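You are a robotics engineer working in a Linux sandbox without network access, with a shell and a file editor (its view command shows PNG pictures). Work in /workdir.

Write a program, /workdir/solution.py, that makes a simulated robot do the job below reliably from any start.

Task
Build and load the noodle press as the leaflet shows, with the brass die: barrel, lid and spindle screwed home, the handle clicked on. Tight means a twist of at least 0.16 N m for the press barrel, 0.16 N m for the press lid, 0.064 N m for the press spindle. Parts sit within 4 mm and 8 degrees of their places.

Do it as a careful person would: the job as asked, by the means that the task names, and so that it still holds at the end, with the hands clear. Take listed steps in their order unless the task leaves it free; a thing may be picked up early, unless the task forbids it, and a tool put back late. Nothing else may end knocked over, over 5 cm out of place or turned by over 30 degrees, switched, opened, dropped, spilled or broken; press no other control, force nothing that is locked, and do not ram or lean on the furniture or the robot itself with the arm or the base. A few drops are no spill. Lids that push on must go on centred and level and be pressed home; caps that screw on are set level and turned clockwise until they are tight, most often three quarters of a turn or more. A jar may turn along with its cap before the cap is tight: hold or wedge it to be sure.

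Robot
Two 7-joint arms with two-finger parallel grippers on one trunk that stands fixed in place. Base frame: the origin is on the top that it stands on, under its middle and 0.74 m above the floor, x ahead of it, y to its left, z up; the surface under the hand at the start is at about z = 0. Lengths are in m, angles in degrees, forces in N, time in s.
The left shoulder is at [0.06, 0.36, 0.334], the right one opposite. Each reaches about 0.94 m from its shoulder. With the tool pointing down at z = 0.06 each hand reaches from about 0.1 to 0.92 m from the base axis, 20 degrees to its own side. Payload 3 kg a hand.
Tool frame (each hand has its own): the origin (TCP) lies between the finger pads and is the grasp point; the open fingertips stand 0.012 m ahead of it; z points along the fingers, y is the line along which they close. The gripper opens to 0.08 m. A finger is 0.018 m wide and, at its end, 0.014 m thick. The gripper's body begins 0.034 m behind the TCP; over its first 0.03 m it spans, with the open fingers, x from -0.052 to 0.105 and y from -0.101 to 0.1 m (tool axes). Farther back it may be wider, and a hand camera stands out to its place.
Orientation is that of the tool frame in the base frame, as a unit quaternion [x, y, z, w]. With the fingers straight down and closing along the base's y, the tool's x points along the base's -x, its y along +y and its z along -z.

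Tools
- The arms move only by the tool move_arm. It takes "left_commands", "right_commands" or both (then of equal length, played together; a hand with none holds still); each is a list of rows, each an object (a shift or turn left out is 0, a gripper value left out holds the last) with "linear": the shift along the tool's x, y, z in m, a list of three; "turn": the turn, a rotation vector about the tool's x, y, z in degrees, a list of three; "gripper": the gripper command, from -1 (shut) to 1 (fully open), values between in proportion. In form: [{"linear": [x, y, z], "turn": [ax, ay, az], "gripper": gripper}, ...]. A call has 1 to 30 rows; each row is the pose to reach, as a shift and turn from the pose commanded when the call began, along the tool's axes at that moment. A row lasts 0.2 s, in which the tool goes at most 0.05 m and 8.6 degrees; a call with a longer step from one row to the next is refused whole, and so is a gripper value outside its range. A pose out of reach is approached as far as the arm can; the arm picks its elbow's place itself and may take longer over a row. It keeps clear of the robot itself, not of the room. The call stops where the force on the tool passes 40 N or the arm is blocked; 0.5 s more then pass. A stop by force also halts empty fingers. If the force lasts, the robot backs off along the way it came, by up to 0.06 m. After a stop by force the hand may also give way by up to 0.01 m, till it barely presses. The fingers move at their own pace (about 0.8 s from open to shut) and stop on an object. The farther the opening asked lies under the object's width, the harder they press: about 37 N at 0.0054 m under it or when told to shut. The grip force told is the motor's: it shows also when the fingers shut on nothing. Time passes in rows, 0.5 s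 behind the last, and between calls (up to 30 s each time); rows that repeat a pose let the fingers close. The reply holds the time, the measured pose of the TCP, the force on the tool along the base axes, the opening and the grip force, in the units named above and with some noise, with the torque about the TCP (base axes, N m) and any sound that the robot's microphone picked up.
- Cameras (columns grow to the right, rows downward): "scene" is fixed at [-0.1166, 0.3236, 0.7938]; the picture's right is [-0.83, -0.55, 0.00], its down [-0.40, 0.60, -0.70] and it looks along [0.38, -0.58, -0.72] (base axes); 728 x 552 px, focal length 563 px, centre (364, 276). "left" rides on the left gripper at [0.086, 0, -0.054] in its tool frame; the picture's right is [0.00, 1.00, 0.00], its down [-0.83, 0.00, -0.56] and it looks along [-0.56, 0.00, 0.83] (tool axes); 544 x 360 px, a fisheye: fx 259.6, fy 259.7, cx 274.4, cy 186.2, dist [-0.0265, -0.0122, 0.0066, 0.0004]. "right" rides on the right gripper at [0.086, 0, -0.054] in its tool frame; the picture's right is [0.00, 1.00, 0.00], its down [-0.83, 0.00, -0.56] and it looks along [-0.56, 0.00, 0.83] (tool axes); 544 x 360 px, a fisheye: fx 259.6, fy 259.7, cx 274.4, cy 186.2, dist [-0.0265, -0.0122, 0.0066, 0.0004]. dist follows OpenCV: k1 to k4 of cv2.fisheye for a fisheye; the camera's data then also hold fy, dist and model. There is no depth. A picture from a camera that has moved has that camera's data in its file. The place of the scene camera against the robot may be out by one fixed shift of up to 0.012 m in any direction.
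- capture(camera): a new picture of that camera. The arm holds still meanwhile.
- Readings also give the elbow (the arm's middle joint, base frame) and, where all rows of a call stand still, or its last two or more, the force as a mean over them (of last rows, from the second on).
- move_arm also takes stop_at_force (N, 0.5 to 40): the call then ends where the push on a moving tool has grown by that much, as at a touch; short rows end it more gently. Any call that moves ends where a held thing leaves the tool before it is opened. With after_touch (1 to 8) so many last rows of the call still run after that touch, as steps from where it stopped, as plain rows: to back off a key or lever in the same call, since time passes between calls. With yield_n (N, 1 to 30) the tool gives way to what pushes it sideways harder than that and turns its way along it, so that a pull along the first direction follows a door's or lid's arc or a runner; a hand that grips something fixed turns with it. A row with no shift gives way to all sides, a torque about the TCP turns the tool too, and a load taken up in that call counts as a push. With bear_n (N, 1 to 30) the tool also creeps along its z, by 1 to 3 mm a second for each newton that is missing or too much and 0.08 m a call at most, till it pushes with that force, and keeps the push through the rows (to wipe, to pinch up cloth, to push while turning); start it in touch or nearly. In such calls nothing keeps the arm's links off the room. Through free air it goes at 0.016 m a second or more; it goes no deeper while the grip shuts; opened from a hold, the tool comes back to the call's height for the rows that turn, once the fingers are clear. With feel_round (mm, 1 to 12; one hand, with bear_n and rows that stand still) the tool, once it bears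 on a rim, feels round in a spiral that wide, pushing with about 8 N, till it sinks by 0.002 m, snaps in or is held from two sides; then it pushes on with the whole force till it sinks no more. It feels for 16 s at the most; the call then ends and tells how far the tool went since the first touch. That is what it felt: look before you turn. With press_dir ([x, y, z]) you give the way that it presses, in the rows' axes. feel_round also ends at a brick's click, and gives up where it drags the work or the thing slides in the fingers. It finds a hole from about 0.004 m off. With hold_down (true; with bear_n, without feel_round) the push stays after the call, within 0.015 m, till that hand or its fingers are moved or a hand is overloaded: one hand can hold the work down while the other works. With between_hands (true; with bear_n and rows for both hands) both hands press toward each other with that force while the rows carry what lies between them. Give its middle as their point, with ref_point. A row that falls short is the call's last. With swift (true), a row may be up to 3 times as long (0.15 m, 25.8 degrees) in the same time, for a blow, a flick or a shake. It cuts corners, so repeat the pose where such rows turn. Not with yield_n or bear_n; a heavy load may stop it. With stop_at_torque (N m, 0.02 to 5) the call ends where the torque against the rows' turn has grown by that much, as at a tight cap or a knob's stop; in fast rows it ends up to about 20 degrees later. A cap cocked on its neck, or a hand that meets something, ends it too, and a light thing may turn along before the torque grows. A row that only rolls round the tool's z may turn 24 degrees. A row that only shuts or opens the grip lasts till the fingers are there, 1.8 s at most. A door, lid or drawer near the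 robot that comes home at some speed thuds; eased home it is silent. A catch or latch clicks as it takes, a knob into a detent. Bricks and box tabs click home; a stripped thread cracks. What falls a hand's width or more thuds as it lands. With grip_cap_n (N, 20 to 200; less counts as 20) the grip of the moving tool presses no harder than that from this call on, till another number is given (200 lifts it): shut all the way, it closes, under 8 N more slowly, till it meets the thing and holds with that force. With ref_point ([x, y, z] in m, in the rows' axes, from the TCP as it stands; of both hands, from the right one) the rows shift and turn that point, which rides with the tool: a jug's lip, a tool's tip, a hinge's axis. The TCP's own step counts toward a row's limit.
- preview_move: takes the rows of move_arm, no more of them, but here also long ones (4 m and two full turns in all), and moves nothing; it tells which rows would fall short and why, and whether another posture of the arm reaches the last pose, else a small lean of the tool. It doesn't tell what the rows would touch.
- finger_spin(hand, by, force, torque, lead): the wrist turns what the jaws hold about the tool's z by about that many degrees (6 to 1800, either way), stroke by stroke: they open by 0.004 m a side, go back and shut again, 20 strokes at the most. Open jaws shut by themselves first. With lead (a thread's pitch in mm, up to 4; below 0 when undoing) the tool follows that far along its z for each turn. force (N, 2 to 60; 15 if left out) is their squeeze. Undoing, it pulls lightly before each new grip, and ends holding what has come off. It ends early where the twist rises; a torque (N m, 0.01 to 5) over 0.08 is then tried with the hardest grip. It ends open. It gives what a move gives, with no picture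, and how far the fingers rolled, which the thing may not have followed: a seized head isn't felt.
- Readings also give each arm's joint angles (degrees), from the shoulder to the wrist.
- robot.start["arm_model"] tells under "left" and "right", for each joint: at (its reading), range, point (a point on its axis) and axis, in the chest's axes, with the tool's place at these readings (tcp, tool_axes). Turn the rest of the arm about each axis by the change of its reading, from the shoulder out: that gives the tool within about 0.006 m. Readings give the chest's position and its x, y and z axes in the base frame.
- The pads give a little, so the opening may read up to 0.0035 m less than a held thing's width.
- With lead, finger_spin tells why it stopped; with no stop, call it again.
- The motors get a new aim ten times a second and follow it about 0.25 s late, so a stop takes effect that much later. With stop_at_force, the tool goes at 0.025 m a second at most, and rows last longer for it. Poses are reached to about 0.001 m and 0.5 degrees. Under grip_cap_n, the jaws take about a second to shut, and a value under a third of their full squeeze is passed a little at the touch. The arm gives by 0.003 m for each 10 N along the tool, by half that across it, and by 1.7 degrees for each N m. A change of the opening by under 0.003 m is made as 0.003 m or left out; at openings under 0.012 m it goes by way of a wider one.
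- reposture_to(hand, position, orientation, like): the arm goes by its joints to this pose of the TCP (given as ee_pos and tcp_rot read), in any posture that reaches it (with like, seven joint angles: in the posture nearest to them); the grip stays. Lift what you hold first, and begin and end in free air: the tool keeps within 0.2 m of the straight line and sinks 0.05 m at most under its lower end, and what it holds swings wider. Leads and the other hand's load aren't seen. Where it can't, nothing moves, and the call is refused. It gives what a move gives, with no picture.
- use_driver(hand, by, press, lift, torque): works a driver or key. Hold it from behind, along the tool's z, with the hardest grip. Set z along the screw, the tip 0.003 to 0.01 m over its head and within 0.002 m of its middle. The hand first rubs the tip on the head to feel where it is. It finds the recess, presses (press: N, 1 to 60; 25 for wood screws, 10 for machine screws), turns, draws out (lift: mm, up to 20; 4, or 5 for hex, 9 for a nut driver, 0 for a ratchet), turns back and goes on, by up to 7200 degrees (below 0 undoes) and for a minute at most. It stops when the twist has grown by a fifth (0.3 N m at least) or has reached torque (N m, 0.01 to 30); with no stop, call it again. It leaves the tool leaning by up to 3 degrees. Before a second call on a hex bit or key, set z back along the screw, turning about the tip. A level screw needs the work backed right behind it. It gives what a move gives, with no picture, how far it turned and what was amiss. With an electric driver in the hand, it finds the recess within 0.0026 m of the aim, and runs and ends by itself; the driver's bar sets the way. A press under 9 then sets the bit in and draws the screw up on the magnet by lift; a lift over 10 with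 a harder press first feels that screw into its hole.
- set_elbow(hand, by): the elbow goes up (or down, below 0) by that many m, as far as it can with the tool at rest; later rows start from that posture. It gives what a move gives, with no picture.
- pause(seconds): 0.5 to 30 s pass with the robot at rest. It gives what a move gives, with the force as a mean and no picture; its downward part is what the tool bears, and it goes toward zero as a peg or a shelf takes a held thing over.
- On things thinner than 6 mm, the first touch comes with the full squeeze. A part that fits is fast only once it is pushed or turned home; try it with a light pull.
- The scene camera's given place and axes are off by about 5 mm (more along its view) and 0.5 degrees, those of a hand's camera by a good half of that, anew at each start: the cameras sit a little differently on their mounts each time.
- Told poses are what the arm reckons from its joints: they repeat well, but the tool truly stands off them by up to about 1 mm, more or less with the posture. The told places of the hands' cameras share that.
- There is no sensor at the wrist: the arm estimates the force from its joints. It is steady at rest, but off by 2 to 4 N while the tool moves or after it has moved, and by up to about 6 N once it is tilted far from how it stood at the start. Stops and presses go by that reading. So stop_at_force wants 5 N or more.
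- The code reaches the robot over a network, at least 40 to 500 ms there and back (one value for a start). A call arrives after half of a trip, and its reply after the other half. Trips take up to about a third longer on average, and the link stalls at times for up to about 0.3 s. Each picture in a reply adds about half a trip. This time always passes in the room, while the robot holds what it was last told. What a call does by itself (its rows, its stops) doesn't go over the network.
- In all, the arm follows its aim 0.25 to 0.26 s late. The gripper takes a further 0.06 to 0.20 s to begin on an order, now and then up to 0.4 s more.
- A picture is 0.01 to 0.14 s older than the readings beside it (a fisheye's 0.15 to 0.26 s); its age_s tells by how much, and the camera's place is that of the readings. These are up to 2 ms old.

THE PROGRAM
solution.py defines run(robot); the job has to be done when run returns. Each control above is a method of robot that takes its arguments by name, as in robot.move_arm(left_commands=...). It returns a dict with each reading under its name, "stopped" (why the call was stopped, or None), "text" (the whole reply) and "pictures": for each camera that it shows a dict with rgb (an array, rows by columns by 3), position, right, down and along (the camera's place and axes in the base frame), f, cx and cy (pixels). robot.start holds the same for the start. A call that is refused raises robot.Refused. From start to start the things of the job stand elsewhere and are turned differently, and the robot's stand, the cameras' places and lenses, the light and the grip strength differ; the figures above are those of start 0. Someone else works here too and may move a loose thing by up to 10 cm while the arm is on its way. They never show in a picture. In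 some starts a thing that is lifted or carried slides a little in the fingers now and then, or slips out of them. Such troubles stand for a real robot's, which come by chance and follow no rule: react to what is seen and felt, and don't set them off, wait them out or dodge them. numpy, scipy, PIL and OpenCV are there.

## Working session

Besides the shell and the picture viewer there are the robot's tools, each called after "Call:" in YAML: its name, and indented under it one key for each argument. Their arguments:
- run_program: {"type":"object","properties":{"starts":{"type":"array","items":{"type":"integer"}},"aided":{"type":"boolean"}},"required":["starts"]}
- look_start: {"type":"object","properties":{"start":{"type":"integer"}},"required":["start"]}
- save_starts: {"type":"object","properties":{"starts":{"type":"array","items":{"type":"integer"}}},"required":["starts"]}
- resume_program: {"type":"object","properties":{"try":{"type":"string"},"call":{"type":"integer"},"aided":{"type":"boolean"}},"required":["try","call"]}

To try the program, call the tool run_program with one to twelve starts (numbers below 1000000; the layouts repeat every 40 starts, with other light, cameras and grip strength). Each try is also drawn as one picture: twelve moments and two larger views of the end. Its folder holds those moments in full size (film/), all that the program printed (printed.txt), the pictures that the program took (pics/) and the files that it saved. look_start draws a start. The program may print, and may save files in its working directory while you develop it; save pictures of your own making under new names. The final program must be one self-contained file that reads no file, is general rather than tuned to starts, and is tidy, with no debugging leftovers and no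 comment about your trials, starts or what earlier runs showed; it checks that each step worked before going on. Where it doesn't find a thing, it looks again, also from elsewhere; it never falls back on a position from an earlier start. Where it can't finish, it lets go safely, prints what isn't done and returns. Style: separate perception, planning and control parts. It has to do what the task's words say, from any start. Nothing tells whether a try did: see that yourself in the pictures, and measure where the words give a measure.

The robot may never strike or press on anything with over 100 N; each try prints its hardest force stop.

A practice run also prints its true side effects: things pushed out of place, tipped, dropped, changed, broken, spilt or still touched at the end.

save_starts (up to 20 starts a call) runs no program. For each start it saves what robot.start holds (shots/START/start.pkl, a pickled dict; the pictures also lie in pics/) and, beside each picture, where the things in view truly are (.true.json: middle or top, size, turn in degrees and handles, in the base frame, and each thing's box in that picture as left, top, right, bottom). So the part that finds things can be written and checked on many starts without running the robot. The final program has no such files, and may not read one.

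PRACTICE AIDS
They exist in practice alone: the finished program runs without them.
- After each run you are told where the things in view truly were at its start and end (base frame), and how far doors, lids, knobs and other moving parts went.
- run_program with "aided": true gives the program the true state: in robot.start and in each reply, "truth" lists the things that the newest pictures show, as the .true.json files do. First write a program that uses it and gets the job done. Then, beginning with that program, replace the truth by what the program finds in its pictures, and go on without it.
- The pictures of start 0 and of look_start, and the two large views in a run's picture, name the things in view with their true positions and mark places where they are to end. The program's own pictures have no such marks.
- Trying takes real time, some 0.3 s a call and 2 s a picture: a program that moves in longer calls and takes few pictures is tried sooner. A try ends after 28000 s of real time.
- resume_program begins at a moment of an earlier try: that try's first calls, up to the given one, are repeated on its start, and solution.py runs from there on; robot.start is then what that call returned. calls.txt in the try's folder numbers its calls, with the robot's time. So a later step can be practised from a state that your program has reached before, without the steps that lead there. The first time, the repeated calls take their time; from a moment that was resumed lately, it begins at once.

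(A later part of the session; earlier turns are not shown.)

```bash
cd /workdir; wc -l src/*.py dev/trace.py; cat src/a_base.py; cat src/c_plan.py
```

```text
  269 src/a_base.py
  260 src/b1_view.py
  253 src/b2_find.py
  458 src/c_plan.py
  274 src/d_control.py
  427 src/e_job.py
   69 dev/trace.py
 2010 total
"""Build and load the noodle press: die, barrel, dough, piston, lid, spindle, handle.

The file has five parts: geometry and shapes, perception (hand cameras only), planning,
control, and the job itself.  Lengths are in metres and angles in degrees.  A pose is a
4 x 4 matrix.  A part's pose has its origin in the middle of its underside and z along its axis.
"""
from copy import copy
from dataclasses import dataclass, replace
from functools import cache, cached_property

import cv2
import numpy as np
from scipy import ndimage
from scipy.optimize import least_squares
from scipy.spatial.transform import Rotation

# =============================================================================================
# Geometry and shapes
# =============================================================================================

X, Y, UP = np.eye(3)


def unit(v):
    return v / np.maximum(np.linalg.norm(v, axis=-1, keepdims=True), 1e-12)


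def turn(axis, degrees):
    return Rotation.from_rotvec(np.radians(degrees) * np.asarray(axis, float)).as_matrix()


def frame(position=(0, 0, 0), axes=None):
    pose = np.eye(4)
    pose[:3, 3] = position
    if axes is not None:
        pose[:3, :3] = axes
    return pose


def shifted(pose, offset):
    moved = np.array(pose)
    moved[..., :3, 3] += offset
    return moved


def apply(pose, points):
    """Points of a frame (or of each of a stack of frames) in the frame's parent."""
    return np.asarray(points) @ np.swapaxes(pose[..., :3, :3], -1, -2) + (
        pose[:3, 3] if pose.ndim == 2 else pose[..., None, :3, 3])


def heading(v):
    return np.degrees(np.arctan2(v[..., 1], v[..., 0]))


def level(degrees):
    """The horizontal unit vector with this heading."""
    return np.array([np.cos(np.radians(degrees)), np.sin(np.radians(degrees)), 0.0])


def wrap(degrees, period=360.0):
    return (degrees + period / 2) % period - period / 2


def tilt_of(pose):
    return float(np.degrees(np.arccos(np.clip(pose[2, 2], -1, 1))))


def angle_between(a, b):
    return float(np.degrees(Rotation.from_matrix(a[:3, :3].T @ b[:3, :3]).magnitude()))


def distance(a, b):
    return float(np.linalg.norm(a[:3, 3] - b[:3, 3]))


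def alike(a, b, metres, degrees):
    return distance(a, b) < metres and angle_between(a, b) < degrees


def hand_axes(yaw, lean=0.0):
    """Fingers down, camera looking toward `yaw`; `lean` swings the fingertips that way too."""
    return turn(UP, yaw) @ turn(Y, -lean) @ np.diag([-1.0, 1.0, -1.0])


@dataclass(frozen=True)
class Cone:
    """A solid of revolution between two points, with a radius at each."""
    start: tuple
    end: tuple
    start_radius: float
    end_radius: float

    def placed(self, pose):
        return Cone(tuple(apply(pose, self.start)), tuple(apply(pose, self.end)),
                    self.start_radius, self.end_radius)

    def padded(self, margin):
        axis = unit(np.subtract(self.end, self.start))
        return Cone(tuple(self.start - margin * axis), tuple(self.end + margin * axis),
                    self.start_radius + margin, self.end_radius + margin)

    def clearance(self, points):
        """Roughly the signed distance of points from the surface."""
        span = np.subtract(self.end, self.start)
        length = np.linalg.norm(span)
        offset = points - self.start
        along = offset @ (span / length)
        across = np.sqrt(np.maximum(np.einsum("...i,...i", offset, offset) - along ** 2, 0))
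        radius = np.interp(along, (0, length), (self.start_radius, self.end_radius))
        side, face = across - radius, np.abs(along - length / 2) - length / 2
        outside = np.hypot(np.maximum(side, 0), np.maximum(face, 0))
        return outside + np.minimum(np.maximum(side, face), 0)

    def cross_axes(self):
        axis = unit(np.subtract(self.end, self.start))
        first = unit(np.cross(axis, UP if abs(axis[2]) < 0.9 else X))
        return axis, first, np.cross(axis, first)

    def surface(self, rings=3, around=12):
        _, first, second = self.cross_axes()
        t = np.linspace(0, 1, rings)[:, None, None]
        phi = np.linspace(0, 2 * np.pi, around, endpoint=False)[None, :, None]
        middle = (1 - t) * np.array(self.start) + t * np.array(self.end)
        radius = (1 - t) * self.start_radius + t * self.end_radius
        return (middle + radius * (np.cos(phi) * first + np.sin(phi) * second)).reshape(-1, 3)


def drum(radius, bottom, top, top_radius=None, at=(0, 0)):
    return Cone((*at, bottom), (*at, top), radius, top_radius or radius)


def ring(radius, height, at=(0, 0)):
    """A circle, from its radius and height in millimetres."""
    return drum(radius / 1000, height / 1000 - 0.0001, height / 1000, at=at)


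def lathe(*profile):
    """The cones of a turned part, from its profile: pairs of radius and height in millimetres."""
    return tuple(drum(r0 / 1000, z0 / 1000, z1 / 1000, r1 / 1000)
                 for (r0, z0), (r1, z1) in zip(profile, profile[1:]) if z1 > z0)


LEGS = (0, 120, 240)


def stand_legs():
    cones = []
    for leg in LEGS:
        hip, knee, ankle = (tuple(r * level(leg) + z * UP)
                            for r, z in ((0.036, 0.056), (0.058, 0.049), (0.071, 0.004)))
        cones += [Cone(hip, knee, 0.007, 0.007), Cone(knee, ankle, 0.007, 0.007),
                  drum(0.017, 0, 0.005, at=0.078 * level(leg)[:2])]
    return tuple(cones)


def handle_grips():
    cones = []
    for way in (1, -1):
        root, swell, end = ((way * x, 0, 0.0125) for x in (0.012, 0.067, 0.074))
        cones += [Cone(root, swell, 0.007, 0.011), Cone(swell, end, 0.011, 0.0075)]
    return tuple(cones)


def hexagonal(radius, bottom, top):
    """The edges of a hexagonal prism, as thin rods; two of its corners lie on the x axis."""
    corners = [[tuple(radius * level(angle) + height * UP) for angle in range(0, 420, 60)]
               for height in (bottom, top)]
    pairs = [pair for row in corners for pair in zip(row, row[1:])] + list(zip(*corners))[:6]
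    return tuple(Cone(a, b, 0.0001, 0.0001) for a, b in pairs)


@dataclass(frozen=True)
class Kind:
    """What is known beforehand of a kind of thing."""
    colour: str
    solids: tuple         # a few cones that enclose it
    edges: tuple = ()     # the cones whose rims and flanks show in a picture, if not its solids
    plain: tuple = ()     # the cones that show its colour, if not its solids
    core: tuple = ()      # cones that hide what is behind them, but have no edges of their own
    rests: tuple = (0,)   # the angles about its x axis at which it can rest, the likeliest first
    period: int = 0       # the turn about its axis after which it looks the same; 0 if it is round

    @property
    def height(self):
        return max(cone.end[2] for cone in self.solids)


KINDS = {
    "stand": Kind(
        "red", lathe((40, 55), (40, 63), (26, 63), (26, 72)) + stand_legs(),
        edges=(*lathe((39.7, 54.7), (39.7, 62.7)), ring(25.8, 72.2),
               *(ring(3.8, 7.5, 0.086 * level(leg)[:2]) for leg in LEGS)),
        plain=stand_legs(), period=120),
    "saucer": Kind("steel", lathe((40, 0), (50, 13)), edges=(ring(50, 13),)),
    "block": Kind("beech", lathe((35, 0), (35, 30))),
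    "die": Kind(
        "brass", lathe((22, 0), (22, 14)), edges=lathe((21, 0), (22, 1), (22, 13), (21, 14)),
        plain=lathe((9, 10), (9, 14)), rests=(0, 90)),
    "barrel": Kind(
        "steel", lathe((29, 0), (29, 19), (25.5, 19), (25.5, 92)),
        edges=(*lathe((29, 0), (29, 19), (25.6, 19), (25.6, 91), (24.6, 92)),
               ring(22.8, 92), ring(26, 0.1)),
        rests=(92.7, 0, 180)),
    "dough": Kind("cream", lathe((20, 0), (20, 60)), edges=lathe((20, 0.5), (20, 58.5)),
                  rests=(0, 90)),
    "piston": Kind(
        "blue", lathe((22, 0), (22, 24)),
        edges=lathe((19.8, 0), (21.8, 2), (21.8, 23), (20.8, 24)), rests=(0, 90)),
    "lid": Kind(
        "red", lathe((29, 0), (29, 27), (12, 27), (12, 37)),
        edges=(*lathe((28, 0), (29, 1), (29, 25.5), (27, 27.5), (12, 27.5), (12, 37)),
               ring(5.9, 37), ring(26, 0.1)),
        rests=(0, 90, 180)),
    "spindle": Kind(
        "steel", lathe((6, 0), (6, 72), (10.5, 72), (10.5, 86), (5, 86), (5, 100)),
        edges=(*lathe((5.8, 0), (5.8, 72)), *hexagonal(0.0115, 0.072, 0.086),
               *lathe((5, 86), (5, 99), (4, 100))),
        plain=lathe((6, 40), (6, 84), (10, 84), (10, 86), (5, 86), (5, 100)),
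        core=lathe((10.3, 72.5), (10.3, 85.5)), rests=(86.7,), period=60),
    "handle": Kind(
        "walnut", lathe((13, 0), (13, 23)) + handle_grips(),
        edges=(*lathe((13, 0), (13, 21), (11, 23)), ring(5.5, 0.1), *handle_grips()),
        plain=handle_grips(), rests=(0, 90, 180), period=180),
}


def box_points(xs, ys, zs):
    return np.stack(np.meshgrid(xs, ys, zs), -1).reshape(-1, 3)


FINGERTIP = 0.012


def finger_bodies(opening):
    """The corners of the convex pieces of both fingers, in the tool's frame."""
    pad = box_points((-0.009, 0.009), (0.0, 0.014), (FINGERTIP, -0.008))
    shank = np.vstack([box_points((-0.010, 0.010), (0.003, 0.017), (-0.004,)),
                       box_points((-0.011, 0.011), (0.014, 0.028), (-0.016, -0.034))])
    return [(body + opening / 2 * Y) * (1, side, 1) for body in (pad, shank) for side in (1, -1)]


def cones_of(name, pose):
    return [cone.placed(pose) for cone in KINDS[name].solids]


@cache
def surface_of(name):
    return np.vstack([cone.surface(around=24) for cone in KINDS[name].solids])


def middle_of(name, pose):
    return apply(pose, KINDS[name].height / 2 * UP)


def on_table(name, axes, place):
    """The pose of a thing with these axes that touches the table with its middle over `place`."""
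    pose = frame(axes=axes)
    lowest = apply(pose, surface_of(name))[:, 2].min()
    return shifted(pose, (*(place[:2] - middle_of(name, pose)[:2]), -lowest))


def resting(name, rest, yaw=0.0, place=(0.0, 0.0)):
    return on_table(name, turn(UP, yaw) @ turn(X, rest), place)


class Trouble(Exception):
    """A step did not work out; the message says how."""


# =============================================================================================
# Planning
# =============================================================================================

class Kinematics:
    """One arm's forward and inverse kinematics, for stacks of poses, from the robot's model."""

    def __init__(self, start, name):
        model, chest = start["arm_model"][name], np.array(start["chest position"])
        self.side = 1 if name == "left" else -1
        self.at, self.limits = np.array(model["at"]), np.array(model["range"])
        self.points = np.array(model["point"]) + chest
        self.axes = unit(np.array(model["axis"]))
        self.tool = frame(np.array(model["tcp"]) + chest,
                          Rotation.from_matrix(np.array(model["tool_axes"]).T).as_matrix())
        self.shoulder = self.points[0]

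    def chain(self, joints):
        """The tool's poses, and a point on and the direction of every joint's axis."""
        pose = np.tile(np.eye(4), (len(joints), 1, 1))
        points, axes = [], []
        for angle, point, axis in zip((joints - self.at).T, self.points, self.axes):
            points.append(pose[:, :3, :3] @ point + pose[:, :3, 3])
            axes.append(pose[:, :3, :3] @ axis)
            step = np.tile(np.eye(4), (len(joints), 1, 1))
            step[:, :3, :3] = turn(angle[:, None] * axis, 1.0)
            step[:, :3, 3] = point - step[:, :3, :3] @ point
            pose = pose @ step
        return pose @ self.tool, np.stack(points, 1), np.stack(axes, 1)

    def tools(self, joints):
        return self.chain(np.asarray(joints))[0]

    def solve(self, targets):
        """Joint angles with the elbow up, and how far (degrees) they keep from their limits.

        The margin is below zero where a target is out of reach.
        """
        bearing = heading(targets[:, :3, 3] - self.shoulder)
        yaw = heading(np.cross(targets[:, :3, 1], UP))
        joints = np.tile([0.0, 10.0, 0.0, 125.0, 0.0, 45.0, 0.0], (len(targets), 1))
        joints[:, 0] = -self.side * bearing
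        middle = self.limits[6].mean()
        joints[:, 6] = middle + wrap(self.side * (yaw - bearing) - middle)
        for _ in range(22):
            tool, points, axes = self.chain(joints)
            twist = targets[:, :3, :3] @ np.swapaxes(tool[:, :3, :3], 1, 2)
            error = np.hstack([targets[:, :3, 3] - tool[:, :3, 3],
                               0.2 * Rotation.from_matrix(twist).as_rotvec()])
            levers = np.cross(axes, tool[:, None, :3, 3] - points)
            jacobian = np.concatenate([levers, 0.2 * axes], axis=2)
            drift = np.zeros_like(joints)
            drift[:, 2] = -0.5 * np.radians(joints[:, 2])
            gram = np.swapaxes(jacobian, 1, 2) @ jacobian + 1e-5 * np.eye(6)
            wanted = error - np.einsum("nji,nj->ni", jacobian, drift)
            step = drift + (jacobian @ np.linalg.solve(gram, wanted[..., None]))[..., 0]
            joints = np.clip(joints + np.clip(np.degrees(step), -20, 20), *self.limits.T)
        margin = np.minimum(joints - self.limits[:, 0], self.limits[:, 1] - joints)
        margin[:, 3] = np.minimum(3 * margin[:, 3], joints[:, 3] - 40)
        return joints, np.where(np.linalg.norm(error, axis=1) < 1e-3, margin.min(axis=1), -1.0)

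    def links(self, joints):
        """Points along the upper arm, the forearm and the wrist."""
        tool, points, _ = self.chain(joints)
        wrist = tool[:, :3, 3] - 0.207 * tool[:, :3, 2]
        shoulder, elbow, forearm_end = points[:, 0], points[:, 3], points[:, 5]
        along = [shoulder + t * (elbow - shoulder) for t in (0, 0.33, 0.67, 1)]
        along += [elbow + t * (forearm_end - elbow) for t in (0.25, 0.5, 0.75, 1)]
        return np.stack(along + [wrist], 1)


HAND_BODY = np.vstack([
    box_points((-0.018, 0.018), np.linspace(-0.1, 0.1, 15), (-0.034,)),
    box_points((-0.023, 0.023), np.linspace(-0.102, 0.102, 9), (-0.06, -0.11)),
    box_points((0.0,), (-0.102, 0.102), (-0.034, -0.06, -0.085, -0.14)),
    box_points((-0.053, -0.035), (-0.018, 0, 0.018), (-0.043, -0.063, -0.083)),
    box_points((0.075,), (-0.017, 0, 0.017), (-0.058, -0.08)),
    box_points((0.094,), (-0.017, 0, 0.017), (-0.047, -0.083)),
    box_points((0.109,), (-0.017, 0, 0.017), (-0.068,)),
    box_points((0.04, 0.058), (-0.008, 0.008), (-0.075,)),
    drum(0.046, -0.19, -0.11).surface(rings=3, around=10),
])
LINK_RADIUS = 0.065
CAMERA_PLACE, CAMERA_SIGHT = np.array([0.086, 0, -0.054]), np.array([-0.56, 0, 0.83])


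def finger_points(opening):
    """Points on the outside of both fingers, in the tool's frame."""
    finger = np.vstack([box_points((-0.009, 0, 0.009), (0.0, 0.014), (FINGERTIP, 0.0)),
< truncated lines 369-483 >
...ass Planner:
    """Chooses arms, grasps, viewpoints and routes that keep clear of everything in the scene."""

    LEAST_ROOM = 0.003
    LEAST_MARGIN = 4.0
    HOVER = 0.06
    DRAG_OPENING = 0.018

    def __init__(self, scene, arms):
        self.scene, self.arms = scene, arms
        self.failures = []   # tool poses at which taking a part has not worked

    def room(self, arm, tools, joints, points, without=()):
        """At each pose: the room around these points of the hand and around the arm, and the
        height of the lowest of them."""
        points, links = apply(tools, points), arm.kinematics.links(joints)[:, 5:]
        return (np.minimum(self.scene.clearance(points, without),
                           self.scene.clearance(links, without) - LINK_RADIUS + 0.02),
                np.minimum(points[..., 2].min(axis=1), links[..., 2].min(axis=1) - LINK_RADIUS))

    @staticmethod
    def crowded(arm, tools, joints):
        """At which poses the arm would come so near the robot's mast or other shoulder that it
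        might not get up from there."""
        links = arm.kinematics.links(joints)[..., :2]
        other = arm.kinematics.shoulder[:2] * (1, -1)
        gaps = [(links[:, 3:6], 0.17), (links - other, 0.2), (apply(tools, HAND_BODY)[..., :2] - other, 0.14)]
        return np.any([np.linalg.norm(offsets, axis=-1).min(axis=1) < least for offsets, least in gaps], 0)

    def rate(self, arm, tools, points, without=(), hover=HOVER):
        """The cost of working at each pose and of coming down to it; infinite where unfit."""
        costs = np.full(len(tools), np.inf)
        placed = apply(tools, points)
        fit = np.flatnonzero((placed[..., 2].min(axis=1) > 0.0015)
                             & (self.scene.clearance(placed, without) > self.LEAST_ROOM))
        if len(fit):
            stages = np.concatenate([tools[fit], shifted(tools[fit], hover * UP)])
            joints, margin = arm.kinematics.solve(stages)
            room, lowest = self.room(arm, stages, joints, points, without)
            margin, room, lowest = (values.reshape(2, -1).min(axis=0)
                                    for values in (margin, room, lowest))
            lean = np.arccos(np.clip(-tools[fit, 2, 2], -1, 1))
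            cost = (0.012 / np.clip(room, 1e-4, 0.03) + 12 / np.clip(margin, 0.01, 30)
                    + np.abs(joints[:len(fit), 6] + 45) / 600 + lean * (1 + lean)
                    + 3 * self.crowded(arm, tools[fit], joints[:len(fit)]))
            good = (room > self.LEAST_ROOM) & (margin > self.LEAST_MARGIN) & (lowest > 0.0015)
            costs[fit[good]] = cost[good]
        return costs

    def viewpoint(self, arm, target, reach, yaw, lean=0.0, spread=180):
        """The fit pose nearest to this yaw and lean whose camera sees `target` from `reach` away."""
        choices = np.array([(swing, tip) for swing in range(-spread, spread + 1, 15)
                            for tip in (0, -15, 15, -30, 30)])
        tools = np.array([frame(target, hand_axes(yaw + swing, lean + tip))
                          @ frame(-CAMERA_PLACE - reach * CAMERA_SIGHT) for swing, tip in choices])
        costs = self.rate(arm, tools, hand_points(arm.gap), hover=0.01)
        costs += np.abs(choices) @ (1 / 60, 1 / 12)
        return tools[np.argmin(costs)] if np.isfinite(costs.min()) else None

    def grasp_poses(self, name, pose, step):
        """Tool poses that take a part, at every `step` degrees of the hand's yaw and lean."""
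        part, axis = PARTS[name], pose[:3, 2]
        leans = np.arange(-60, 61, step)
        if name == "handle" and axis[2] < 0.7:
            return [frame(apply(pose, (along, 0, 0.0125)),
                          turn(pose[:3, 0], roll) @ hand_axes(heading(pose[:3, 0]) + flip, lean))
                    for along in (0.03, -0.03) for flip in (0, 180) for roll in (0, 10, -10)
                    for lean in (0, 20, -20)]
        if abs(axis[2]) < 0.7:
            return [frame(apply(pose, along * UP), hand_axes(heading(axis) + flip, lean))
                    for along in part.middles for flip in (0, 180) for lean in leans]
        yaws = {"handle": (0, 180), "spindle": range(0, 360, 60)}.get(name, np.arange(0, 360, step))
        poses = []
        for lean in leans[np.abs(leans) <= 45]:
            dip = apply(frame(axes=hand_axes(0, lean)), finger_points(0))[:, 2].min()
            along = part.bare - dip if axis[2] > 0 else min(0.014, KINDS[name].height / 2)
            poses += [frame(apply(pose, along * UP), hand_axes(heading(pose[:3, 0]) + yaw, lean))
                      for yaw in yaws]
        return poses

    def grasps(self, name, pose, step=15, spares=(0.018, 0.010)):
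        """The fit grasps on a part at `pose`: the best of each style, the best first."""
        found = []
        for spare in spares:
            opening = min(PARTS[name].width + spare, 0.08)
            tools = np.array(self.grasp_poses(name, pose, step))
            lowest = apply(tools, finger_points(opening))[..., 2].min(axis=1)
            tools[:, 2, 3] += np.maximum(0.0025 - lowest, 0)
            tools = tools[clearance_from(cones_of(name, pose), apply(tools, HAND_BODY)) > 0.001]
            doubts = [sum(alike(tool, failure, 0.012, 20) for failure in self.failures) for tool in tools]
            for arm in self.arms:
                costs = self.rate(arm, tools, hand_points(opening), (name,)) + 0.012 / spare + doubts
                found += [Grasp(arm, name, tool, np.linalg.inv(tool) @ pose, opening, cost)
                          for tool, cost in zip(tools, costs) if np.isfinite(cost)]
        styles = {}
        for grasp in sorted(found, key=lambda grasp: grasp.cost):
            styles.setdefault(grasp.style, grasp)
        return list(styles.values())

    def seat(self, grasp):
        """The best pose on the press for a part that is held this way, and its cost."""
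        name, part, yaws = grasp.name, PARTS[grasp.name], np.arange(0, 360, 15)
        poses = np.array([self.scene.on_axis(part.seat, yaw) for yaw in yaws])
        tools = poses @ np.linalg.inv(grasp.in_hand)
        costs = self.rate(grasp.arm, tools, hand_points(part.width + 0.012), [*self.scene.press, name],
                          hover=part.rim - part.seat + 0.03)
        press = self.scene.cones(self.scene.press)
        costs[clearance_from(press, apply(tools, finger_points(part.width))) < 0.0002] = np.inf
        costs[clearance_from(press, apply(tools, HAND_BODY)) < 0.005] = np.inf
        if name == "spindle":
            costs = np.max([np.roll(costs, ahead) for ahead in range(STARTING_TURN // 15 + 2)], 0)
        if name == "handle":
            costs += np.abs(wrap(yaws - HANDLE_YAW, 180)) / 30
        return poses[np.argmin(costs)], costs.min()

    def from_above(self, name, arms):
        """An arm and an upright tool pose for it that takes a part where it sits on the press."""
        pose = self.scene.things[name]
        height = max(pose[2, 3], PARTS[name].rim - 0.04) + PARTS[name].bare + FINGERTIP
        yaws = heading(pose[:3, 0]) + np.arange(0, 360, 180 if name == "handle" else 15)
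        choices = []
        for rank, arm in enumerate(arms):
            tools = np.array([frame(self.scene.on_axis(height)[:3, 3], hand_axes(yaw)) for yaw in yaws])
            costs = self.rate(arm, tools, hand_points(0.08), self.scene.press, hover=0.05)
            costs += 0.5 * rank + np.array([angle_between(tool, arm.aim) for tool in tools]) / 400
            choices.append((costs.min(), rank, arm, tools[np.argmin(costs)]))
        cost, _, arm, tool = min(choices)
        if not np.isfinite(cost):
            raise Trouble(f"neither hand gets at the {name} on the press")
        return arm, tool

    def straight_to_press(self, grasps):
        """The best transfer with one of these grasps that ends on the press, or None."""
        best, least = None, np.inf
        for grasp in grasps:
            if grasp.cost + 0.8 < least:
                goal, cost = self.seat(grasp)
                if grasp.cost + cost < least:
                    best, least = Transfer(grasp, goal, True), grasp.cost + cost
        return best

    def spots(self, name, near, count=8):
        """Places on the bare table with much room around them, the best first."""
        places = box_points(np.arange(0.16, 0.56, 0.02), np.arange(-0.5, 0.51, 0.02), (0.008,))
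        places = places[self.scene.clutter.bare(places)]
        room = self.scene.clearance(places[:, None], (name,))
        merit = np.where(room > 0.045, np.minimum(room, 0.13), -np.inf)
        merit -= 0.04 * np.linalg.norm(places - near, axis=1)
        chosen = []
        while len(chosen) < count and np.isfinite(merit.max()):
            chosen.append(places[np.argmax(merit)])
            merit[np.linalg.norm(places - chosen[-1], axis=1) < 0.09] = -np.inf
        return chosen

    def attitudes(self, grasp):
        """Ways to tip the held part and let go, each as: how many quarter turns from upright it
        then rests, its axes when let go, its axes at rest, and a cost."""
        name, pose = grasp.name, grasp.tool @ grasp.in_hand
        pivot = pose[:3, 0] if name == "handle" else grasp.tool[:3, 1]
        now = np.degrees(np.arctan2(np.cross(UP, pose[:3, 2]) @ pivot, pose[2, 2]))
        for rest in KINDS[name].rests:
            wobble = PARTS[name].wobble if rest == 0 or name == "handle" else 6
            for angle in {wrap(rest), wrap(-rest)}:
                swing = wrap(angle - now)
                if abs(swing) < 100 and rest < abs(now) + 20:
                    for short in np.unique(np.linspace(0, wobble * (abs(swing) > 45), 4)):
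                        yield (round(rest / 90), turn(pivot, swing - np.sign(swing) * short)
                               @ pose[:3, :3], turn(pivot, swing) @ pose[:3, :3], short / 15)

    def lay_downs(self, grasp, spots):
        """Fit ways to set the held part on these spots, each as: its quarter turns from upright,
        a cost, its pose when let go, and its pose at rest."""
        name, yaws, ways = grasp.name, range(0, 360, 30), []
        points = np.vstack([hand_points(grasp.opening), apply(grasp.in_hand, surface_of(name))])
        for quarters, held, settled, penalty in self.attitudes(grasp):
            poses = np.array([on_table(name, turn(UP, yaw) @ held, spot)
                              for spot in spots for yaw in yaws])
            tools = poses @ np.linalg.inv(grasp.in_hand)
            drop = max(0.003 - apply(tools[0], hand_points(grasp.opening))[:, 2].min(), 0)
            if drop > 0.0006 * PARTS[name].wobble:
                continue
            costs = self.rate(grasp.arm, shifted(tools, (drop + 0.002) * UP), points, (name,))
            for index, row in enumerate(costs.reshape(len(spots), -1)):
                pose = shifted(poses[index * len(yaws) + np.argmin(row)], drop * UP)
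                rest = on_table(name, pose[:3, :3] @ held.T @ settled, spots[index])
                ways.append((quarters, row.min() + penalty + 100 * drop + 0.1 * index, pose, rest))
        return sorted((way for way in ways if np.isfinite(way[1])), key=lambda way: way[:2])

    def transfer(self, name):
        """The next move that brings a part on toward the press, or None if it can't be taken."""
        pose = self.scene.things[name]
        spots = self.spots(name, pose[:3, 3])
        for options in ({}, {"step": 5, "spares": (0.007,)}):
            grasps = self.grasps(name, pose, **options)
            direct = self.straight_to_press(grasps)
            if direct:
                return direct
            ways = [(quarters, grasp.cost + cost, Transfer(grasp, goal, False), rest)
                    for grasp in grasps[:16]
                    for quarters, cost, goal, rest in self.lay_downs(grasp, spots)[:6]]
            for quarters, _, transfer, rest in sorted(ways, key=lambda way: way[:2])[:12]:
                if 0 < quarters < round(tilt_of(pose) / 90) or self.straight_to_press(
                        self.grasps(name, rest, spares=(0.018,))):
                    return transfer
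        return None

    def drag(self, name):
        """How to draw a hemmed-in part into the open with the fingertips on its top: an arm, the
        tool's pose, and the shift."""
        pose = self.scene.things[name]
        skin = apply(pose, surface_of(name))
        top = np.append(middle_of(name, pose)[:2], skin[:, 2].max())
        shifts = np.array([reach * level(way) for way in range(0, 360, 30) for reach in (0.03, 0.06)])
        stages = skin + np.linspace(0, 1, 7)[:, None, None, None] * shifts[:, None]
        room = self.scene.clearance(stages, (name,))
        free = np.all(room > np.minimum(room[0] - 0.001, 0.004), axis=0)
        hands = np.array([frame(top, hand_axes(heading(pose[:3, 2 if tilt_of(pose) > 45 else 0]) + flip, lean))
                          @ frame(-FINGERTIP * UP) for flip in (0, 180) for lean in (0, 20, -20, 40, -40)])
        best, least = None, np.inf
        for shift, end_room in zip(shifts[free], room[-1, free]):
            after = [grasp.cost for grasp in self.grasps(name, shifted(pose, shift), spares=(0.018,))]
            for arm in self.arms:
                costs = sum(self.rate(arm, tools, hand_points(self.DRAG_OPENING), (name,))
                            for tools in (hands, shifted(hands, shift)))
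                cost = costs.min() + min(after, default=10) - 30 * min(end_room, 0.05)
                if cost < least:
                    best, least = (arm, hands[np.argmin(costs)], shift), cost
        if best is None:
            raise Trouble(f"the {name} can't be taken where it lies")
        return best

    def route(self, arm, goal, points, without=(), lowest=0.0):
        """Up, across and down to `goal`, as low as is safe: the postures that begin and end the
        way across."""
        best = None
        for height in (0.0, 0.08, 0.12, 0.16, 0.20, 0.25, 0.30, 0.35, 0.42):
            above = np.array([shifted(pose, max(max(height, lowest) - pose[2, 3], 0) * UP)
                              for pose in (arm.aim, goal)])
            (first, last), margin = arm.kinematics.solve(above)
            if margin[1] < 1:
                continue
            if margin[0] < 0 or np.abs(first - arm.joints)[[4, 6]].max() > 150:
                first = arm.joints
            joints = np.linspace(first, last, 24)
            room = np.minimum(*self.room(arm, arm.kinematics.tools(joints), joints, points, without))
            wanted = min(0.03, room[0] - 0.002, room[-1] - 0.002)
            score = min(room.min() - wanted, 0) + min(room.min() - 0.02, 0)
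            if best is None or score > best[0] + 1e-4:
                best = (score, room.min(), first, last)
            if score == 0:
                break
        if best is None or best[1] < self.LEAST_ROOM:
            raise Trouble(f"there is no free way for the {arm.name} arm")
        return best[2:]
```

```bash
cd /workdir; cat src/d_control.py
```

```text
# =============================================================================================
# Control
# =============================================================================================

class Link:
    """The robot, with its latest readings."""

    def __init__(self, robot):
        self.robot = robot
        self.readings = dict(robot.start)

    def call(self, tool, **arguments):
        try:
            reply = getattr(self.robot, tool)(**arguments)
        except self.robot.Refused as refusal:
            raise Trouble(f"{tool} was refused: {refusal}") from None
        if "left_ee_pos" in reply:
            self.readings = reply
        return reply


def eased(steps):
    """Fractions of a way that takes `steps` full steps, with shorter ones at both ends."""
    count = int(np.ceil(steps)) + 2
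    speeds = np.minimum(1.0, (np.minimum(np.arange(count), np.arange(count)[::-1]) + 1) / 3)
    return np.cumsum(speeds) / speeds.sum()


def straight_path(start, goal, step=0.04, turn_step=7.5):
    swing = Rotation.from_matrix(start[:3, :3].T @ goal[:3, :3]).as_rotvec(degrees=True)
    steps = max(distance(start, goal) / step, np.linalg.norm(swing) / turn_step)
    return [frame((1 - t) * start[:3, 3] + t * goal[:3, 3], start[:3, :3] @ turn(swing, t))
            for t in eased(steps)]


class Arm:
    """One arm with its hand and camera.  Keeps track of the pose that it was last told to hold."""

    ROWS_PER_CALL = 30
    PARKED = np.array([0.0, -30.0, -90.0, 110.0, -30.0, 70.0, -45.0])

    def __init__(self, link, name):
        self.link, self.name = link, name
        self.kinematics = Kinematics(link.robot.start, name)
        self.side = self.kinematics.side
        self.eye = Eye()
        self.grasp = None
        self.aim = self.pose
        self.parked = False

    def reading(self, key):
        return self.link.readings[f"{self.name}_{key}"]

    @property
    def pose(self):
        return frame(self.reading("ee_pos"), Rotation.from_quat(self.reading("tcp_rot")).as_matrix())

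    @property
    def joints(self):
        return np.array(self.reading("joint angles"))

    @property
    def gap(self):
        return self.reading("finger_gap")

    def holds(self):
        """Whether the fingers press on something; a light squeeze may not show in every reading."""
        for _ in range(3):
            if self.gap > 0.008 and self.reading("finger_force") > 0.5:
                return True
            self.link.call("pause", seconds=0.5)
        return False

    def check_hold(self):
        if self.grasp and not self.holds():
            raise Trouble(f"the {self.grasp.name} slipped out of the fingers")

    def rows(self, poses):
        steps = np.linalg.inv(self.aim) @ np.asarray(poses)
        turns = Rotation.from_matrix(steps[:, :3, :3]).as_rotvec(degrees=True)
        return [{"linear": step[:3, 3].tolist(), "turn": rotation.tolist()}
                for step, rotation in zip(steps, turns)]

    def send(self, rows, **options):
        return self.link.call("move_arm", **{f"{self.name}_commands": rows}, **options)

    def reaches(self, poses):
        """Whether the robot itself expects to get along these poses."""
        picks = np.unique(np.linspace(0, len(poses) - 1, self.ROWS_PER_CALL).round().astype(int))
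        rows = self.rows(np.asarray(poses)[picks])
        return "fall short" not in self.link.call(
            "preview_move", **{f"{self.name}_commands": rows})["text"]

    def follow(self, poses, **options):
        """Go along the poses, one a row.  Returns why the arm stopped early, or None."""
        while len(poses):
            batch, poses = poses[:self.ROWS_PER_CALL], poses[self.ROWS_PER_CALL:]
            reply = self.send(self.rows(batch), **options)
            stopped, self.aim = reply["stopped"], np.array(batch[-1])
            if "out of reach" in reply["text"] and not alike(self.aim, self.pose, 0.003, 2):
                stopped = stopped or "the arm fell short"
            if stopped:
                self.aim = self.pose
            self.check_hold()
            if stopped and "left the tool" in stopped:
                nearest = np.argmin([distance(pose, self.aim) + angle_between(pose, self.aim) / 200
                                     for pose in batch])
                poses = [*batch[nearest:], *poses]
            elif stopped:
                return stopped
        return None

    def glide(self, poses):
        """Go along the poses through free air, and come to rest."""
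        stopped = self.follow([*poses, poses[-1]])
        if stopped:
            raise Trouble(f"the {self.name} arm did not get through: {stopped}")

    def move(self, goal, step=0.04):
        self.glide(straight_path(self.aim, goal, step))

    def move_exactly(self, goal):
        for _ in range(3):
            self.move(goal, 0.02)
            if alike(goal, self.pose, 0.0007, 0.7):
                return
            self.aim = self.pose

    def rise(self, height):
        self.move(shifted(self.aim, height * UP), 0.02)

    def back_off(self, height):
        """Rise by up to this height.  Returns whether the arm got there."""
        return not self.follow(straight_path(self.aim, shifted(self.aim, height * UP), 0.02))

    def feel(self, height, force, step=0.001):
        """Go up or down to this height, unless the force grows first.  Returns whether it did."""
        start, way = self.aim, height - self.aim[2, 3]
        shares = np.linspace(0, 1, int(abs(way) / step) + 2)[1:]
        stopped = self.follow([shifted(start, share * way * UP) for share in (*shares, 1)],
                              stop_at_force=force)
        if stopped and "row's line" in stopped:
            self.aim = shifted(start, (self.pose[2, 3] - start[2, 3]) * UP)
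        return bool(stopped)

    def descend(self, goal):
        """Come straight down to a pose from just above, with the fingers open."""
        self.move_exactly(shifted(goal, 0.045 * UP))
        if self.feel(goal[2, 3], 12, step=0.005):
            raise Trouble(f"the {self.name} hand met something on its way down")
        self.move_exactly(goal)

    def reposture(self, joints):
        goal = self.kinematics.tools([joints])[0]
        self.link.call("reposture_to", hand=self.name, position=goal[:3, 3].tolist(),
                       orientation=Rotation.from_matrix(goal[:3, :3]).as_quat().tolist(),
                       like=joints.tolist())
        self.aim = self.pose
        self.check_hold()

    def swing(self, first, last):
        """The tool's poses as the arm swings from one posture to another, gently at both ends."""
        tools = self.kinematics.tools(np.linspace(first, last, 12))
        steps = 11 * max(max(distance(a, b) / 0.045, angle_between(a, b) / 7.5)
                         for a, b in zip(tools, tools[1:]))
        return self.kinematics.tools(first + np.append(0, eased(steps))[:, None] * (last - first))

    def open_to(self, opening):
        self.grasp = None
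        self.send([{"gripper": float(np.clip(opening / 0.04 - 1, -1, 1))}])

    def grip(self, width):
        self.open_to(0.0)
        return self.holds() and abs(self.gap - width) < 0.0045

    def grip_softly(self, width):
        """Take hold of something that dents.

        Jaws that touch a thing close a little farther than asked, which is hold enough.  So they
        are asked for ever so slightly less each time, until that happens.
        """
        for opening in np.arange(width - 0.001, width - 0.006, -0.00025):
            self.open_to(width + 0.006)
            self.open_to(opening)
            if 0.001 < opening - self.gap < 0.0028:
                self.open_to(self.gap)
                if self.holds():
                    return True
        return False

    def orbit(self, point, degrees, force):
        """Turn clockwise about the vertical through a point, pushing down all the while."""
        down = -self.aim[2, :3]
        rows = [{"turn": (angle * down).tolist()} for angle in np.linspace(0, degrees, 30)[1:]]
        self.send(rows, ref_point=apply(np.linalg.inv(self.aim), point).tolist(),
                  bear_n=force, press_dir=down.tolist())
        self.aim = self.pose
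        self.check_hold()

    def wipe(self, shift, force):
        """Shift the tool sideways, pushing down all the while."""
        rows = self.rows([shifted(self.aim, share * shift) for share in eased(20)])
        self.send(rows, bear_n=force, press_dir=(-self.aim[2, :3]).tolist())
        self.aim = self.pose

    def spin(self, degrees, pitch, torque):
        """Screw what is between the fingers.  Returns whether it went tight."""
        self.grasp = None
        reply = self.link.call("finger_spin", hand=self.name, by=round(degrees), force=20,
                               lead=pitch, torque=torque)
        self.aim = self.pose
        return "torque asked for" in (reply["stopped"] or "")

    def view(self):
        picture = self.link.call("capture", camera=self.name)["pictures"][self.name]
        return View(picture, self.eye, self.pose, self.gap)


class Mover:
    """Takes one hand at a time along planned routes, with the other arm folded out of the way."""

    SAFE_HEIGHT = 0.3

    def __init__(self, planner, arms):
        self.planner, self.arms = planner, arms

    @property
    def ready_first(self):
        """The arms, the one that is already out first."""
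        return sorted(self.arms, key=lambda arm: arm.parked)

    @staticmethod
    def home(arm):
        return frame((0.42, 0.44 * arm.side, 0.36), hand_axes(0))

    def travel(self, arm, goal):
        for other in self.arms:
            if other is not arm:
                self.park(other)
        if arm.parked:
            arm.reposture(arm.kinematics.solve(self.home(arm)[None])[0][0])
            arm.parked = False
        self.drive(arm, goal)

    def drive(self, arm, goal):
        points, without = hand_points(arm.gap), ()
        if arm.grasp:
            without = (arm.grasp.name,)
            points = np.vstack([points, apply(arm.grasp.in_hand, surface_of(arm.grasp.name))])
        if not alike(arm.aim, goal, 0.015, 10):
            across = arm.swing(*self.planner.route(arm, goal, points, without))
            way = [*straight_path(arm.aim, across[0]), *across[1:], *straight_path(across[-1], goal)]
            if arm.reaches(way):
                arm.glide(way)
                return
            self.climb(arm)
            first, last = self.planner.route(arm, goal, points, without, self.SAFE_HEIGHT)
            arm.move(arm.kinematics.tools([first])[0])
            arm.reposture(last)
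        arm.move(goal)

    def climb(self, arm):
        """Rise clear of everything on the table, slanting toward home if the arm must."""
        above = shifted(arm.aim, max(self.SAFE_HEIGHT - arm.aim[2, 3], 0) * UP)
        if not arm.back_off(above[2, 3] - arm.aim[2, 3]):
            arm.move(shifted(above, 0.1 * unit((self.home(arm) - above)[:3, 3])))

    def park(self, arm):
        if not arm.parked:
            self.drive(arm, self.home(arm))
            arm.reposture(arm.PARKED)
            arm.parked = True
```

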